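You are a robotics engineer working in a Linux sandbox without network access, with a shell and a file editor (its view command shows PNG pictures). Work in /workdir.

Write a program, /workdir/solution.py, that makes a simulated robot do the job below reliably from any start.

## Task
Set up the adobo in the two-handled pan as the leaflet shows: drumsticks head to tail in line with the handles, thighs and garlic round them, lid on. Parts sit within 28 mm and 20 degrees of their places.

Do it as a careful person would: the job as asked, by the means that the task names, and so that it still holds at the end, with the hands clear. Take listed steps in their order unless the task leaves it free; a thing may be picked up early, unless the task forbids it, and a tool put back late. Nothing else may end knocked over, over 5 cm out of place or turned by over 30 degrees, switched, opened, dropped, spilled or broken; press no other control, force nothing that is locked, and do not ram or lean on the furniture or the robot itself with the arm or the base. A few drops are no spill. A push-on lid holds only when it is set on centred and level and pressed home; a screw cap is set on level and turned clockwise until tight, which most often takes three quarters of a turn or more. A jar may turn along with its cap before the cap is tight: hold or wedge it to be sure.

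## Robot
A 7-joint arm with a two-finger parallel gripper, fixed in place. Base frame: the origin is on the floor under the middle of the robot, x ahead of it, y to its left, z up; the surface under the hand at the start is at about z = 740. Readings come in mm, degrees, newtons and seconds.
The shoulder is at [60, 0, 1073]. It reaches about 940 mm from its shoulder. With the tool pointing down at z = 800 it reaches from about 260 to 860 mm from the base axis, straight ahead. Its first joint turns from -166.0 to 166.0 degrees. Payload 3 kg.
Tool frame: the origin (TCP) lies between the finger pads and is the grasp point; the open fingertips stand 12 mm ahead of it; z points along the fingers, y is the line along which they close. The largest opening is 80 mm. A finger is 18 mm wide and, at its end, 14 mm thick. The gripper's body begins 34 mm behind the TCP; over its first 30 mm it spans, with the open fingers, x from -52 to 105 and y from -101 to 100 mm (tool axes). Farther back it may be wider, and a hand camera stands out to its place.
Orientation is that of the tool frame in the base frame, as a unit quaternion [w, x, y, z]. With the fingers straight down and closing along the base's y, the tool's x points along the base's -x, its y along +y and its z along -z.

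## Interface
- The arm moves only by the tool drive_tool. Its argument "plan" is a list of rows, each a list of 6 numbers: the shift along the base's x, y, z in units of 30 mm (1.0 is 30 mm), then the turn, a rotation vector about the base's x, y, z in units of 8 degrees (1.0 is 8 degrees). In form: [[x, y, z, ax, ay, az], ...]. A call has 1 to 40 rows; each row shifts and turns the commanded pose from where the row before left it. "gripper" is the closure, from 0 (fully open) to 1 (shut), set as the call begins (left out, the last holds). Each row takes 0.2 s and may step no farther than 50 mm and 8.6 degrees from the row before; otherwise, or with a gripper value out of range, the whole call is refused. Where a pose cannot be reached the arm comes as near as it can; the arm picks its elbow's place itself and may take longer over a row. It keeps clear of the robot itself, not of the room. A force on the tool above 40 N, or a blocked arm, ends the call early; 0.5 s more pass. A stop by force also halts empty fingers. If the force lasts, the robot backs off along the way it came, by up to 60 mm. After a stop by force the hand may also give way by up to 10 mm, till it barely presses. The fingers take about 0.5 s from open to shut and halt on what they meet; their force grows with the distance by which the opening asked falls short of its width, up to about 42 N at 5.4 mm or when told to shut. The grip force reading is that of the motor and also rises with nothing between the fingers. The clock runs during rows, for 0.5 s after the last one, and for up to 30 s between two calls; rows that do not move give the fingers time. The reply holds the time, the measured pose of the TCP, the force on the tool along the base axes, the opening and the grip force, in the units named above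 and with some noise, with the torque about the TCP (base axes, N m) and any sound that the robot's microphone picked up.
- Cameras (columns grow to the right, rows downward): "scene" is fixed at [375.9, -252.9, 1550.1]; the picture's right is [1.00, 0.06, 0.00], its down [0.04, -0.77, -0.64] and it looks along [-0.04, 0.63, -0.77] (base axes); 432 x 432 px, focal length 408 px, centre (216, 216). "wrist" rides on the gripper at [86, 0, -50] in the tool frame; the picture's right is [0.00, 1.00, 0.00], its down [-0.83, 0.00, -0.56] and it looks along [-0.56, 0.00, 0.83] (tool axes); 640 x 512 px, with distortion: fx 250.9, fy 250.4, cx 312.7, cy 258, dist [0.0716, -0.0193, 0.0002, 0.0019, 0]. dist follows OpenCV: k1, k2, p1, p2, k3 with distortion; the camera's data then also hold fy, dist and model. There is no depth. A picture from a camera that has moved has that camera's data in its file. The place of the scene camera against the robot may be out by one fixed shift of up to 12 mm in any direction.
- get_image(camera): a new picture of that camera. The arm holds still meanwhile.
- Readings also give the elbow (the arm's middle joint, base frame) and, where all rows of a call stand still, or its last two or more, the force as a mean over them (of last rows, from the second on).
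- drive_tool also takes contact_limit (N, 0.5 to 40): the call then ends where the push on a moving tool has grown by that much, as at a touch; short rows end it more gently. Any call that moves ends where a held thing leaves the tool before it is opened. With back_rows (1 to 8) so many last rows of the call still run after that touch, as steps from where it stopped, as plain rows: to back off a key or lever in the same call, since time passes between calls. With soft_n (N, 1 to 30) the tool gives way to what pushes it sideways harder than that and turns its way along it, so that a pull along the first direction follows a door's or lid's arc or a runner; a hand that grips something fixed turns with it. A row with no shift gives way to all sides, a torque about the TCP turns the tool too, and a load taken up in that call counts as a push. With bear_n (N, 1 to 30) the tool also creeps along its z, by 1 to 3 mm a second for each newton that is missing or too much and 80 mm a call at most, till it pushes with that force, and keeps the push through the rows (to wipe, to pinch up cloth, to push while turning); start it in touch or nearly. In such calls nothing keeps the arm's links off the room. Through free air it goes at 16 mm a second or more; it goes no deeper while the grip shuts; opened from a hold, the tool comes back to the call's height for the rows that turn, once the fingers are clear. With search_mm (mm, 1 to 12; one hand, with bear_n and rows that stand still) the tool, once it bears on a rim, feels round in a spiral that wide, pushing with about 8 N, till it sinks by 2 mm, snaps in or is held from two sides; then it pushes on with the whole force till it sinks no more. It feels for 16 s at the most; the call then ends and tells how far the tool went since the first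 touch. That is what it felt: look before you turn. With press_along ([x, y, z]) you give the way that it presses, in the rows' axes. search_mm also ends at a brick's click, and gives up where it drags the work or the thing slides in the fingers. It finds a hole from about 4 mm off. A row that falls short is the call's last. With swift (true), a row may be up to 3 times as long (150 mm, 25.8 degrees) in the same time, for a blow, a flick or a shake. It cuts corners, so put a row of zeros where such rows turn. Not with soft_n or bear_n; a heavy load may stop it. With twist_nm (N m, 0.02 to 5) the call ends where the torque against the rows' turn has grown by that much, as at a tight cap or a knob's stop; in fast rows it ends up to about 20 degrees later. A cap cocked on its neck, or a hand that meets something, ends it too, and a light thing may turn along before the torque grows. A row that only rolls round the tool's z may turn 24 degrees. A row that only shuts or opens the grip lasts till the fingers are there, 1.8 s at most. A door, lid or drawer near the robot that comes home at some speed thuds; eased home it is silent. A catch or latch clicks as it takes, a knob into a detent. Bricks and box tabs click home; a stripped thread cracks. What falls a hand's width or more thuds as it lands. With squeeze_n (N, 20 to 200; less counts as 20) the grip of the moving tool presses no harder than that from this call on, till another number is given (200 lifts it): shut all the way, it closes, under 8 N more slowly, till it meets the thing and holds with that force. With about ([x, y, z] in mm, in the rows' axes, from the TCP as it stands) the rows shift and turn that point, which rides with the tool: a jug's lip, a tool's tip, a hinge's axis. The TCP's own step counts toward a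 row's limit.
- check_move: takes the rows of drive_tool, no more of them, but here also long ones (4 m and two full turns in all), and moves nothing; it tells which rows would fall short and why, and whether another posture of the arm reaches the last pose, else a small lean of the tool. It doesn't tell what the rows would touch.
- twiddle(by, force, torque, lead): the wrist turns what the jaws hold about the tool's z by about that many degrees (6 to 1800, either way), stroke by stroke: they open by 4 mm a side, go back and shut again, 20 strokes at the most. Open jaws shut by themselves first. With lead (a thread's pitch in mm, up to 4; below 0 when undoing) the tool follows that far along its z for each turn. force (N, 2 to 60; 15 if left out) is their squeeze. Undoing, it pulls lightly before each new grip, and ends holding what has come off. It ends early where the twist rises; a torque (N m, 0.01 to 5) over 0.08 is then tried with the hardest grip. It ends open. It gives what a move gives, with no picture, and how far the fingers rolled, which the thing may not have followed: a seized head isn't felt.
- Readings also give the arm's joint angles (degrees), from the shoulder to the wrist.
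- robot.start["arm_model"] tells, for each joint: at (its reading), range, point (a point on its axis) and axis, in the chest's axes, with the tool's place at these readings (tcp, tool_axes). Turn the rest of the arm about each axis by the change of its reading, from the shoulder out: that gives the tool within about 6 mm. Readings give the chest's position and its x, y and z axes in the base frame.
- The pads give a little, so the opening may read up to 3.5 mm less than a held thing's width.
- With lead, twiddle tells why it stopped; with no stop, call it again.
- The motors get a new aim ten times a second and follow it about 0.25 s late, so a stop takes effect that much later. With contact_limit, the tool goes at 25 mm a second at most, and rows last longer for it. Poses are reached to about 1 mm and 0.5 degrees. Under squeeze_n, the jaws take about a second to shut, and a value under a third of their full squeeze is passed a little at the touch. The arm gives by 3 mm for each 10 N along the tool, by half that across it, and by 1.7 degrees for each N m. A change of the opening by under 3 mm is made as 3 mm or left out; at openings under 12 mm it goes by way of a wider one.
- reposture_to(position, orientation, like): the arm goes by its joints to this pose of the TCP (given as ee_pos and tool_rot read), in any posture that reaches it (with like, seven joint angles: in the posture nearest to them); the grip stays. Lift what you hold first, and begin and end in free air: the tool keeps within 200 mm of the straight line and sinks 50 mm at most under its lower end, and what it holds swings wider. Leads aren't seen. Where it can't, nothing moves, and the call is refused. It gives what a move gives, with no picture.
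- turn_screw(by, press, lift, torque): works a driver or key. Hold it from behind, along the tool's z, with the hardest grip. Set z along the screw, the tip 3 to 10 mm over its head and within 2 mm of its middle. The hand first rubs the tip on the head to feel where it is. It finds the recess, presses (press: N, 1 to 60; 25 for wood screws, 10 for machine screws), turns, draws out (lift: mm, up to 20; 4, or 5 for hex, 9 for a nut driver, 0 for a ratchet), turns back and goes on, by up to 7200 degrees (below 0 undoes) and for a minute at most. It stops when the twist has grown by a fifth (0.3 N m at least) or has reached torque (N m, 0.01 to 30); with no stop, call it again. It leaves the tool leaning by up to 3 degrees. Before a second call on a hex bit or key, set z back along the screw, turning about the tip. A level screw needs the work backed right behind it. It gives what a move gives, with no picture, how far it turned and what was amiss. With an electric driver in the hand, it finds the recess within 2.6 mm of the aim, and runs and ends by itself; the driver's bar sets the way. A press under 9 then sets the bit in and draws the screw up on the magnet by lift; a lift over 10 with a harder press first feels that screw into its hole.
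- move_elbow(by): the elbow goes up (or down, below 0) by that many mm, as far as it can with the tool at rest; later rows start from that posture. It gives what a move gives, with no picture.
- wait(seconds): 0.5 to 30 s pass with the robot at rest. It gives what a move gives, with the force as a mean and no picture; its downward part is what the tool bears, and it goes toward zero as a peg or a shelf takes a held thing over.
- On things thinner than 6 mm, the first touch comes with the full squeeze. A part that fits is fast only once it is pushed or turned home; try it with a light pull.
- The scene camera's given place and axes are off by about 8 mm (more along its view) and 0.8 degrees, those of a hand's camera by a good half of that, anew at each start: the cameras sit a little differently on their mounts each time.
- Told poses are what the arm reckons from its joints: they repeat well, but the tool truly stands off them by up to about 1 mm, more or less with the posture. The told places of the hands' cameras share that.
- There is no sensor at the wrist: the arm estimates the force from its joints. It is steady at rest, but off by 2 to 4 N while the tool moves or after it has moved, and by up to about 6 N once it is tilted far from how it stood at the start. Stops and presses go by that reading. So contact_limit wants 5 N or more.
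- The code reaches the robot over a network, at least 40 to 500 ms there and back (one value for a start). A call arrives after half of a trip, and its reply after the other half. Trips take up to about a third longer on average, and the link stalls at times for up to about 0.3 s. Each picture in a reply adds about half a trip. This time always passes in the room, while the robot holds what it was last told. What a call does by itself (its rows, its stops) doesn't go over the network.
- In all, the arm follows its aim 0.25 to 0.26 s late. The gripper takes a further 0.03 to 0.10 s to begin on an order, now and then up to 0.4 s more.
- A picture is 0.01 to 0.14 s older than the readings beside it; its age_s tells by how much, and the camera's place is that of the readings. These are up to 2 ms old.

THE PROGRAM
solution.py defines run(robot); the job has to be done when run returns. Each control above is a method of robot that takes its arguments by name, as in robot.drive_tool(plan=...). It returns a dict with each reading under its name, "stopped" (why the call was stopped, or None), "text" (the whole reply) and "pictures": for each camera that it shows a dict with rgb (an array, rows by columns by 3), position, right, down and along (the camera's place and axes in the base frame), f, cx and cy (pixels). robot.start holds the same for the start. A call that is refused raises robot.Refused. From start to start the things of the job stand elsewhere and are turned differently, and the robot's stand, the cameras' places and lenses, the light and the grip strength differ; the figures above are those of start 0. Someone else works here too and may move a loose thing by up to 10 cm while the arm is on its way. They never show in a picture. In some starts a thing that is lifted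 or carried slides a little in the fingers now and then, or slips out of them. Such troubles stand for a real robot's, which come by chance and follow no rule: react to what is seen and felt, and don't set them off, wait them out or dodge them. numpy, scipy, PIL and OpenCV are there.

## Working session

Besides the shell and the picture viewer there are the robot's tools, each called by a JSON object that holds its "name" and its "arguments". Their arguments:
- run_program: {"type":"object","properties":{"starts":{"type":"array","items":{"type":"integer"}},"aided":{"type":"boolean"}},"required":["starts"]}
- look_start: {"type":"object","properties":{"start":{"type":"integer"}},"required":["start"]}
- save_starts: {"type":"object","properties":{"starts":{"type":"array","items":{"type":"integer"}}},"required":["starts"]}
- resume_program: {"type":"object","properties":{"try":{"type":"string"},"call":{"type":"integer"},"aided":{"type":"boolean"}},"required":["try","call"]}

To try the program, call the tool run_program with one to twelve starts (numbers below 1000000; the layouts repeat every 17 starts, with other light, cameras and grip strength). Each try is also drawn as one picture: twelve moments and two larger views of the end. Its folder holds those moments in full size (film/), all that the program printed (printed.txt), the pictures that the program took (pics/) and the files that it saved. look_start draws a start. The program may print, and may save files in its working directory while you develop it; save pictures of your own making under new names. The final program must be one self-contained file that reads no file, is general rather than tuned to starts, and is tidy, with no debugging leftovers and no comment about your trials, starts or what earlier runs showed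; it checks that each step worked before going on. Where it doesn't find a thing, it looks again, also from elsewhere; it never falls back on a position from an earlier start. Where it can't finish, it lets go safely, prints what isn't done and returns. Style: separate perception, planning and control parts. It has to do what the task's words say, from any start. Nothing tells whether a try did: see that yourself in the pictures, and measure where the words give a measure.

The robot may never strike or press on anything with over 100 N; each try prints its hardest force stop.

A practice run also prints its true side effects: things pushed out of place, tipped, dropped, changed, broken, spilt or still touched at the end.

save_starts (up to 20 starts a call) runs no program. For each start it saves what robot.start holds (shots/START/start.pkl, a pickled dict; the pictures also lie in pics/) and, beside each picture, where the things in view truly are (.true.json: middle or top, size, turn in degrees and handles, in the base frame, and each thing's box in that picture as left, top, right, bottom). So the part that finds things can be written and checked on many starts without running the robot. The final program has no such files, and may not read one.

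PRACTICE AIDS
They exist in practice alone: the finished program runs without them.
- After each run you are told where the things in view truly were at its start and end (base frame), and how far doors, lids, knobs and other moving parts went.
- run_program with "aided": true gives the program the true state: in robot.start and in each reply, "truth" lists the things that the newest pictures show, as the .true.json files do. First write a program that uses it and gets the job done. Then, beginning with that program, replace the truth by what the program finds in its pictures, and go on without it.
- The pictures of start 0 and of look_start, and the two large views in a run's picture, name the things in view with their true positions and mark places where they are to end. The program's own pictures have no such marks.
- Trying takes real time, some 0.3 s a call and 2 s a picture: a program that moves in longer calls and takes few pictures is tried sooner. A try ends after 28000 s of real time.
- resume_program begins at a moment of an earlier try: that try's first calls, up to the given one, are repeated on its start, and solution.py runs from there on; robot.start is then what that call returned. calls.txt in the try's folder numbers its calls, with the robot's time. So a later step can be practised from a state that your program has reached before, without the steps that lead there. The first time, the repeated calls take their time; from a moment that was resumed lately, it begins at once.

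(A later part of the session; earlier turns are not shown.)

```bash
cd /workdir; ls; ls src; wc -l src/*; cat build.py
```

```text
build.py
carve.py
core.py
dev_collect.py
devlib.py
devlib8.py
devtail.py
dl.py
droptail.py
ed.py
explore1.py
explore2.py
explore3.py
g_fit.py
g_lib.py
g_run.sh
g_set.py
g_sum.py
g_test.py
geo.py
gl.py
gs.py
hl.py
leaf.py
leaf2.py
lf.py
lg.py
log.txt
mont.py
pics
runs
shots
sol_014.py
solution.py
src
src_bak_ctx4
st.py
start0
t_cook.py
t_fit.py
t_hover.py
t_plan.py
t_resume.py
t_shape.py
t_shape2.py
t_tray.py
tmp
10_base.py
20_geom.py
25_shapes.py
30_view.py
35_cookware.py
40_pieces.py
45_scene.py
50_viewplan.py
55_plan.py
57_choose.py
60_arm.py
65_lookout.py
68_handling.py
70_job.py
   44 src/10_base.py
  143 src/20_geom.py
  116 src/25_shapes.py
  164 src/30_view.py
  206 src/35_cookware.py
  244 src/40_pieces.py
  113 src/45_scene.py
   76 src/50_viewplan.py
  316 src/55_plan.py
  112 src/57_choose.py
  134 src/60_arm.py
   82 src/65_lookout.py
  160 src/68_handling.py
   95 src/70_job.py
 2005 total
import glob,sys
s=''.join(open(f).read() for f in sorted(glob.glob('/workdir/src/*.py')))
open('/workdir/core.py','w').write(s)
if len(sys.argv)>1:
    open('/workdir/solution.py','w').write(s+(open(sys.argv[1]).read() if sys.argv[1]!='final' else ''))
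```

```bash
cd /workdir; cat src/10_base.py src/20_geom.py src/25_shapes.py src/30_view.py
```

```text
"""Lay out the adobo in the two-handled pan as the leaflet shows, then put the lid on.

Parts of this file: known shapes, geometry, perception, planning, control and the job itself.
Lengths are in mm, angles in degrees and forces in N, all in the robot's base frame unless noted.
"""
from dataclasses import dataclass, field, replace
from itertools import combinations, islice, permutations, product

import cv2
import numpy as np
from scipy import ndimage
from scipy.interpolate import PchipInterpolator
from scipy.optimize import least_squares
from scipy.signal import fftconvolve
from scipy.spatial import cKDTree
from scipy.spatial.transform import Rotation

# ======================================================================================
# Known shapes and places
# ======================================================================================

PLACE_TOLERANCE = 28.0
ANGLE_TOLERANCE = 20.0

TABLE_Z = 740.0
FLOOR_Z = TABLE_Z + 4.0             # the inside of the tray and of the pan
TRAY_RIM_Z = TABLE_Z + 14.0
RIM_Z = TABLE_Z + 71.0
TRAY_SIZE = (240.0, 340.0)
PAN_FLOOR_RADIUS = 127.0
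PAN_INNER_RADIUS = 143.0            # at the rim
PAN_OUTER_RADIUS = 147.0
HANDLE_REACH = 182.0
HANDLE_Z = TABLE_Z + 50.0
LID_RADIUS = 150.0
LID_HEIGHT = 63.0
LID_FLANGE = 7.5                    # how far the lid's foot sinks into the pan
KNOB_RADIUS = 19.5

SHOULDER = np.array([60.0, 0.0, 0.0])
SHOULDER_Z = 1073.0
WRIST_MIDDLE = 45.0                 # the hand's yaw against the arm in the middle of its range
CAMERA_IN_TOOL = np.array([86.0, 0.0, -50.0])
FULL_OPENING = 80.0


# ======================================================================================
# Geometry
# ======================================================================================

UP = np.array([0.0, 0.0, 1.0])
FINGERS_DOWN = np.diag([-1.0, 1.0, -1.0])


def turn(axis, degrees):
    """Rotation matrix about the x, y or z axis."""
    return Rotation.from_euler(axis, degrees, degrees=True).as_matrix()


def from_rotvec(degrees):
    return Rotation.from_rotvec(degrees, degrees=True).as_matrix()


def to_rotvec(matrix):
    return Rotation.from_matrix(matrix).as_rotvec(degrees=True)


def wrap(degrees):
    return (degrees + 180.0) % 360.0 - 180.0


def heading(degrees):
    return np.array([np.cos(np.radians(degrees)), np.sin(np.radians(degrees)), 0.0])


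def yaw_of(vector):
    return float(np.degrees(np.arctan2(vector[1], vector[0])))


def unit(vectors):
    return vectors / np.maximum(np.linalg.norm(vectors, axis=-1, keepdims=True), 1e-9)


def axes_round(z):
    """Right-handed axes with these unit vectors as their z; none of them may lie along the base's y."""
    x = unit(np.cross((0.0, 1.0, 0.001), z))
    return np.stack([x, np.cross(z, x), z], -1)


def at_height(point, z):
    return np.array([point[0], point[1], z], float)


def level_distance(a, b):
    return float(np.hypot(a[0] - b[0], a[1] - b[1]))


def azimuth(point):
    """Direction of a point as seen from the arm's first joint."""
    return yaw_of(at_height(point, 0.0) - SHOULDER)


def hand_axes(yaw, pitch=0.0, roll=0.0):
    """Tool axes. At zero the fingers point down and the camera looks along +x; a positive pitch
    points the fingers away from the camera, and roll leans the hand along its closing line."""
    return turn("z", yaw) @ turn("y", -pitch) @ turn("x", roll) @ FINGERS_DOWN


@dataclass
class Pose:
    p: np.ndarray
    R: np.ndarray

    def __matmul__(self, other):
        return Pose(self.p + self.R @ other.p, self.R @ other.R)

    def inverse(self):
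        return Pose(-self.R.T @ self.p, self.R.T)

    def apply(self, points):
        return np.asarray(points, float) @ self.R.T + self.p

    def shifted(self, by):
        return Pose(self.p + by, self.R)

    def raised_to(self, z):
        return Pose(at_height(self.p, z), self.R)


def wrist_twist(yaw, point):
    """How far the last joint is from the middle of its range with the hand at that yaw and place."""
    return wrap(yaw - azimuth(point) - WRIST_MIDDLE)


def hand_angles(pose):
    """Yaw, pitch and roll of a tool pose, with the yaw unwound to where the wrist can be."""
    yaw, pitch, roll = Rotation.from_matrix(pose.R @ FINGERS_DOWN).as_euler("ZYX", degrees=True)
    return np.array([azimuth(pose.p) + WRIST_MIDDLE + wrist_twist(yaw, pose.p), -pitch, roll])


class Grid:
    """A square raster on a level plane."""

    def __init__(self, centre, half, cell):
        self.centre, self.cell = at_height(centre, 0.0), cell
        self.origin = np.array(centre[:2], float) - half
        self.size = int(2 * half / cell) + 1
        steps = np.arange(self.size) * cell
        self.x, self.y = np.meshgrid(self.origin[0] + steps, self.origin[1] + steps)

    def points(self, z):
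        return np.stack(np.broadcast_arrays(self.x, self.y, z), -1)

    def index(self, points):
        """Row and column of the cells under the points, and whether they lie on the raster."""
        cells = np.rint((points[..., :2] - self.origin) / self.cell).astype(int)
        inside = ((cells >= 0) & (cells < self.size)).all(-1)
        cells = cells.clip(0, self.size - 1)
        return cells[..., 1], cells[..., 0], inside

    def lookup(self, layer, points, outside):
        row, column, inside = self.index(points)
        return np.where(inside, layer[row, column], outside)

    def top_of(self, points):
        """The highest of the points over each cell, -inf where there is none."""
        row, column, inside = self.index(points)
        top = np.full(self.x.shape, -np.inf)
        np.maximum.at(top, (row[inside], column[inside]), points[inside][:, 2])
        return top

    def distance_to(self, point):
        return np.hypot(self.x - point[0], self.y - point[1])


def disc(radius):
    """Round footprint for filters; the radius is in cells."""
    steps = np.arange(-int(radius), int(radius) + 1)
    return (np.hypot(*np.meshgrid(steps, steps)) <= radius + 1e-6).astype(np.uint8)


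def tray_outline(inset, spacing):
    """Points along the tray's four sides, `inset` from its edge, in its own frame, and the angles of their normals."""
    half = np.array(TRAY_SIZE) / 2 - inset
    sides = [(1j ** k * (half[k % 2] + 1j * along), 90.0 * k)
             for k in range(4) for along in np.arange(-half[1 - k % 2], half[1 - k % 2], spacing)]
    return tuple(map(np.array, zip(*sides)))


class Shape:
    """A piece of food as a skin of points round its middle, lying as it does on the tray.

    Each section is (place on the long axis, left, right, bottom, top at the left, top at the right),
    and `roundness` runs from 1 for an ellipse toward 0 for a box. `grip_skew` is the turn from x
    at which the pads lie flat on its sides."""

    def __init__(self, name, sections, roundness, grip_skew=0.0, standing=False):
        self.name, self.grip_skew, self.standing = name, grip_skew, standing
        table = np.array(sections, float)
        along = np.interp(np.linspace(0, len(table) - 1, 12 * len(table)), np.arange(len(table)), table[:, 0])
        left, right, bottom, top_left, top_right = PchipInterpolator(table[:, 0], table[:, 1:])(along).T[..., None]
        angle = np.linspace(0.0, 2 * np.pi, 120, endpoint=False)
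        across, up = (0.5 + 0.5 * np.sign(v) * np.abs(v) ** roundness for v in (np.cos(angle), np.sin(angle)))
        top = top_left + (top_right - top_left) * across
        skin = np.stack(np.broadcast_arrays(along[:, None], left + (right - left) * across, bottom + (top - bottom) * up), -1)
        normals = np.cross(np.roll(skin, -1, 1) - np.roll(skin, 1, 1), np.gradient(skin, axis=0))
        order = [1, 2, 0] if standing else [0, 1, 2]
        self.skin = skin.reshape(-1, 3)[:, order]
        self.rest_height = np.ptp(self.skin[:, 2]) / 2
        self.skin[:, 2] -= self.skin[:, 2].min() + self.rest_height
        self.skin_normals = (normals / np.linalg.norm(normals, axis=-1, keepdims=True)).reshape(-1, 3)[:, order]
        self.points, self.normals = self._thinned(2.6)
        self.balance = np.average(skin.mean(1)[:, order], 0, ((right - left) * (top - bottom)).mean(1) * np.gradient(along))
        self.balance[2] -= self.rest_height
        self._tree = cKDTree(self.points)

    def _thinned(self, spacing):
        tree, wanted = cKDTree(self.skin), np.ones(len(self.skin), bool)
        for index in range(len(self.skin)):
            if wanted[index]:
                wanted[tree.query_ball_point(self.skin[index], spacing)] = False
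                wanted[index] = True
        return self.skin[wanted], self.skin_normals[wanted]

    def depth(self, points):
        """How far points in the shape's own frame lie under its skin; negative outside."""
        distance, nearest = self._tree.query(points)
        return distance * np.sign(((self.points[nearest] - points) * self.normals[nearest]).sum(-1))

    def room(self, points):
        """How far the nearest of such points is from the skin, up to 4 mm; negative inside."""
        close = points[(np.abs(points) < np.abs(self.points).max(0) + 4.0).all(1)]
        return -self.depth(close).max() if len(close) else 4.0


DRUMSTICK = Shape("drumstick", [  # the bone points along +x
    (-61, -3, 1, 15, 19, 19), (-58, -13, 11, 7, 33, 24), (-52, -18, 16, 2, 33, 31), (-42, -20, 20, 1, 36, 37),
    (-30, -23, 21, 0, 39, 37), (-18, -23, 21, 0, 38, 38), (-6, -20, 18, 1, 36, 35), (6, -15, 17, 2, 34, 32),
    (18, -11, 15, 2, 29, 29), (30, -9, 10, 2, 21, 27), (39, -9, 9, 2, 20, 21), (48, -13, 11, 0, 20, 23),
    (55, -10, 9, 2, 18, 20), (60, -2, 2, 8, 12, 12)], 0.88, grip_skew=-1.0)
THIGH = Shape("thigh", [  # the narrow end points along +x
    (-45, -9, -6, 12, 15, 15), (-42, -16, 1, 5, 21, 25), (-36, -18, 15, 1, 31, 19), (-26, -24, 26, 0, 35, 21),
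    (-12, -26.5, 26.5, 0, 35, 24), (0, -26, 23, 0, 36, 25), (12, -26.5, 17.5, 0, 34, 23), (20, -25, 6, 1, 30, 29),
    (30, -22.5, 2.5, 1, 25, 26), (40, -15, -1, 3, 20, 19), (45, -9, -6, 9, 12, 12)], 0.78, grip_skew=-7.0)
GARLIC = Shape("garlic", [(z, -r, r, -r, r, r) for z, r in (  # the stem points along +z
    (0, 1), (0.5, 8), (4, 16), (9, 20), (15, 21.3), (21, 19), (26, 15), (30, 10), (33, 5), (36, 3.8), (40.5, 3.3),
    (41, 0.5))], 1.0, standing=True)


@dataclass(eq=False)
class Piece:
    """A piece of food where it was seen."""
    shape: Shape
    pose: Pose
    match: float = 1.0

    @property
    def tilt(self):
        return float(np.degrees(np.arccos(np.clip(self.pose.R[2, 2], -1, 1))))

    @property
    def points(self):
        return self.pose.apply(self.shape.points)

    def settled(self, floor_z):
        """The piece made level if it lies on the floor right side up, as nearly as a scan can tell."""
        rest = floor_z + self.shape.rest_height
        if self.tilt > 17.0 or not -7.0 < self.pose.p[2] - rest < 3.0:
            return self
        return replace(self, pose=Pose(at_height(self.pose.p, rest), turn("z", yaw_of(self.pose.R[:, 0]))))

    def overlap(self, other):
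        """Share of this piece's skin that lies on or within the other piece."""
        return float(np.mean(other.shape.depth(other.pose.inverse().apply(self.points)) > -1.0))


@dataclass(frozen=True)
class Slot:
    """A place on the leaflet, in the pan's frame: y runs along the handles. `aim` is where the piece
    is set down, a little off the place where that makes room for the fingers."""
    shape: Shape
    place: tuple
    yaw: float
    aim: tuple

    def misfit(self, piece, pan):
        """How far a piece is off this place, as a share of what the task allows."""
        local = pan.inverse() @ piece.pose
        distance = np.linalg.norm(local.p - (*self.place, FLOOR_Z + self.shape.rest_height))
        angle = piece.tilt if self.shape.standing else np.linalg.norm(to_rotvec(local.R @ turn("z", -self.yaw)))
        return float(max(distance / PLACE_TOLERANCE, angle / ANGLE_TOLERANCE))


LEAFLET = (
    Slot(DRUMSTICK, (0, 0), -90.0, (0, 0)),
    Slot(DRUMSTICK, (-50, 0), 90.0, (-56, 0)),
    Slot(DRUMSTICK, (50, 0), 90.0, (56, 0)),
    Slot(THIGH, (0, 92), 0.0, (0, 93)),
    Slot(THIGH, (0, -92), 180.0, (0, -93)),
    Slot(GARLIC, (-100, 0), 0.0, (-103, 0)),
    Slot(GARLIC, (100, 0), 0.0, (103, 0)),
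)
SHAPES = (DRUMSTICK, THIGH, GARLIC)


# ======================================================================================
# Perception: pictures, camera calibration and height maps
# ======================================================================================

def warmth(rgb):
    """Near 0 for white, grey and garlic, 0.2 or more for the seasoned chicken."""
    return (rgb[..., 0] - rgb[..., 2]) / (rgb.sum(-1) + 30.0)


class View:
    """A wrist picture with its camera. `mount` corrects the camera's told place and axes."""

    def __init__(self, picture, tool, opening, mount):
        self.rgb = np.ascontiguousarray(picture["rgb"])
        self.tool, self.opening = tool, opening
        axes = np.column_stack([picture["right"], picture["down"], picture["along"]])
        self.told = Pose(np.array(picture["position"], float), Rotation.from_matrix(axes).as_matrix())
        self.K = np.array([[picture["f"], 0.0, picture["cx"]],
                           [0.0, picture.get("fy", picture["f"]), picture["cy"]], [0.0, 0.0, 1.0]])
        self.dist = np.array(picture.get("dist", np.zeros(5)), float)
        self.camera = self.corrected(mount)
        self.free = self._not_hidden_by_hand()

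    def corrected(self, mount):
        return self.told @ Pose(mount[:3], from_rotvec(mount[3:]))

    def project(self, points):
        local = (points - self.camera.p) @ self.camera.R
        depth = np.maximum(local[..., 2], 1e-3)
        x, y = (local[..., 0] / depth).clip(-3, 3), (local[..., 1] / depth).clip(-3, 3)
        k1, k2, p1, p2, k3 = self.dist
        r2 = np.minimum(x * x + y * y, 3.0)
        gain = 1 + r2 * (k1 + r2 * (k2 + r2 * k3))
        u = x * gain + 2 * p1 * x * y + p2 * (r2 + 2 * x * x)
        v = y * gain + 2 * p2 * x * y + p1 * (r2 + 2 * y * y)
        return np.stack([self.K[0, 0] * u + self.K[0, 2], self.K[1, 1] * v + self.K[1, 2]], -1)

    def sample(self, points, image=None):
        """The picture's values at a 2-D array of points, and which of them the camera sees."""
        pixels = self.project(points).astype(np.float32)
        values = cv2.remap(self.rgb if image is None else image, pixels, None, cv2.INTER_LINEAR,
                           borderMode=cv2.BORDER_REPLICATE)
        return values, cv2.remap(self.free, pixels, None, cv2.INTER_NEAREST) > 0

    def _not_hidden_by_hand(self):
        free = np.ones(self.rgb.shape[:2], np.uint8)
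        free[-36:] = 0
        for side in (-1, 1):
            corners = [(x, side * (self.opening / 2 + y), z) for x in (-13, 13)
                       for y, z in ((-4, 13), (18, 13), (30, -22), (-4, -34), (30, -34))]
            outline = cv2.convexHull(self.project(self.tool.apply(corners)).astype(np.int32))
            cv2.fillConvexPoly(free, outline, 0)
        return free


def _features(view, grid):
    """Keypoints of the view laid flat on the table: level places, sight lines and descriptors."""
    flat, seen = view.sample(grid.points(FLOOR_Z + 15))
    mask = cv2.erode(seen.astype(np.uint8), disc(8))
    sift = cv2.SIFT_create(1500, contrastThreshold=0.02)
    keypoints, descriptors = sift.detectAndCompute(cv2.cvtColor(flat, cv2.COLOR_RGB2GRAY), mask)
    if len(keypoints) < 2:
        return None
    places = (np.array([k.pt for k in keypoints]) - 0.25) * grid.cell + grid.origin
    rays = np.column_stack([places, np.full(len(places), FLOOR_Z + 15)]) - view.camera.p
    return places, rays @ view.camera.R / np.linalg.norm(rays, axis=1)[:, None], descriptors


def calibrate_mount(views, centre):
    """How the wrist camera sits on its mount (shift and turn), from points seen in several views.
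    Gives None if the views do not agree on enough points."""
    grid = Grid(centre, 400.0, 1.0)
    features = [_features(view, grid) for view in views]
    matches = []
    for i, j in combinations(range(len(views)), 2):
        if features[i] is None or features[j] is None:
            continue
        if np.linalg.norm(views[i].told.p - views[j].told.p) < 40:
            continue
        (places_i, rays_i, marks_i), (places_j, rays_j, marks_j) = features[i], features[j]
        for best, second in cv2.BFMatcher().knnMatch(marks_i, marks_j, 2):
            a, b = best.queryIdx, best.trainIdx
            if best.distance < 0.75 * second.distance and level_distance(places_i[a], places_j[b]) < 60:
                matches.append((i, j, rays_i[a], rays_j[b]))
    if len(matches) < 100:
        return None
    first, second, rays_first, rays_second = (np.array(column) for column in zip(*matches))

    def misses(mount):
        cameras = [view.corrected(mount) for view in views]
        places, axes = np.array([c.p for c in cameras]), np.array([c.R for c in cameras])
        normal = np.cross(np.einsum("nij,nj->ni", axes[first], rays_first),
                          np.einsum("nij,nj->ni", axes[second], rays_second))
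        return ((places[second] - places[first]) * normal).sum(1) / np.linalg.norm(normal, axis=1)

    mount = np.zeros(6)
    for scale in (5.0, 1.0):
        mount = least_squares(lambda m: np.r_[misses(m) / 0.7, m[:3] / 4.0, m[3:] / 0.5], mount,
                              loss="cauchy", f_scale=scale, bounds=([-15] * 3 + [-2] * 3, [15] * 3 + [2] * 3)).x
    return mount if np.median(np.abs(misses(mount))) < 1.0 else None


def _stereo_points(left, right, centre, half):
    """Points on the surfaces that two views both show, within `half` of the centre, and which of
    them have a warm colour."""
    along = right.camera.p - left.camera.p
    baseline = np.linalg.norm(along)
    along = along / baseline
    across = np.cross(UP, along)
    across /= np.linalg.norm(across)
    middle = at_height(centre, FLOOR_Z)
    lowest, levels = -8, 64
    plane = (middle + np.arange(-half - levels, half + 16.0)[None, :, None] * along
             + np.arange(-half, half + 0.0)[:, None, None] * across)
    images, seen = [], []
    for view in (left, right):
        shade = np.log(cv2.GaussianBlur(view.rgb.astype(np.float32), (0, 0), 0.7) + 12)
        flat, visible = view.sample(plane, shade)
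        images.append(((flat - 2.4) * 80).clip(0, 255).astype(np.uint8))
        seen.append(visible)
    matcher = cv2.StereoSGBM_create(lowest, levels, 5, P1=200, P2=1600, disp12MaxDiff=1, preFilterCap=15,
                                    uniquenessRatio=8, speckleWindowSize=60, speckleRange=1,
                                    mode=cv2.STEREO_SGBM_MODE_HH)
    shift = matcher.compute(*images) / 16.0
    row, column = np.nonzero((shift >= lowest) & seen[0])
    shift = shift[row, column]
    both = seen[1][row, (column - shift).astype(int).clip(0, plane.shape[1] - 1)]
    row, column, share = row[both], column[both], baseline / (baseline + shift[both, None])
    warm = warmth(left.sample(plane)[0][row, column].astype(float)) > 0.15
    return left.camera.p + (plane[row, column] - left.camera.p) * share, warm


def _belongs_to_pan(points, warm, pan):
    """Which points lie on the pan's wall or handles, or in the blur that stereo leaves round them."""
    x, y, z = pan.inverse().apply(points).T
    radius = np.hypot(x, y)
    wall = (radius > np.interp(z, (FLOOR_Z + 45, RIM_Z - 8), (132.0, 116.0))) & (radius < 170.0) & (z > FLOOR_Z + 45)
    handles = (radius > PAN_OUTER_RADIUS) & (np.abs(x) < 62.0) & (np.abs(y) < HANDLE_REACH + 20) & (z > FLOOR_Z + 34)
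    foot = (radius > 134.0) & (radius < 152.0) & (z > FLOOR_Z + 10)
    return (wall | handles | foot) & ~(warm & (radius < PAN_INNER_RADIUS - 3))


class Scan:
    """Heights and colours of a patch of the table, without the pan's wall, from views taken side by side."""

    def __init__(self, views, centre, pan, half=220.0):
        self.views = views
        self.grid = grid = Grid(centre, half, 1.5)
        clouds = [_stereo_points(a, b, centre, half + 30) for a, b in permutations(views, 2)]
        layers = np.array([grid.top_of(points[~_belongs_to_pan(points, warm, pan)]) for points, warm in clouds])
        layers[np.isinf(layers)] = np.nan
        agree = np.abs(layers[:, None] - layers[None]) < 2.5
        best = np.take_along_axis(agree, agree.sum(1).argmax(0)[None, None], 0)[0]
        self.votes = best.sum(0)
        self.known = self.votes >= 3
        height = np.where(best, layers, 0.0).sum(0) / np.maximum(self.votes, 1)
        nearest = ndimage.distance_transform_edt(~self.known, return_distances=False, return_indices=True)
        self.height = height[tuple(nearest)]
        colours, seen = zip(*(view.sample(grid.points(self.height)) for view in views))
        seen = np.array(seen)
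        self.in_view = seen.sum(0) >= 2
        self.colour = (np.array(colours) * seen[..., None]).sum(0) / np.maximum(seen.sum(0), 1)[..., None]
```

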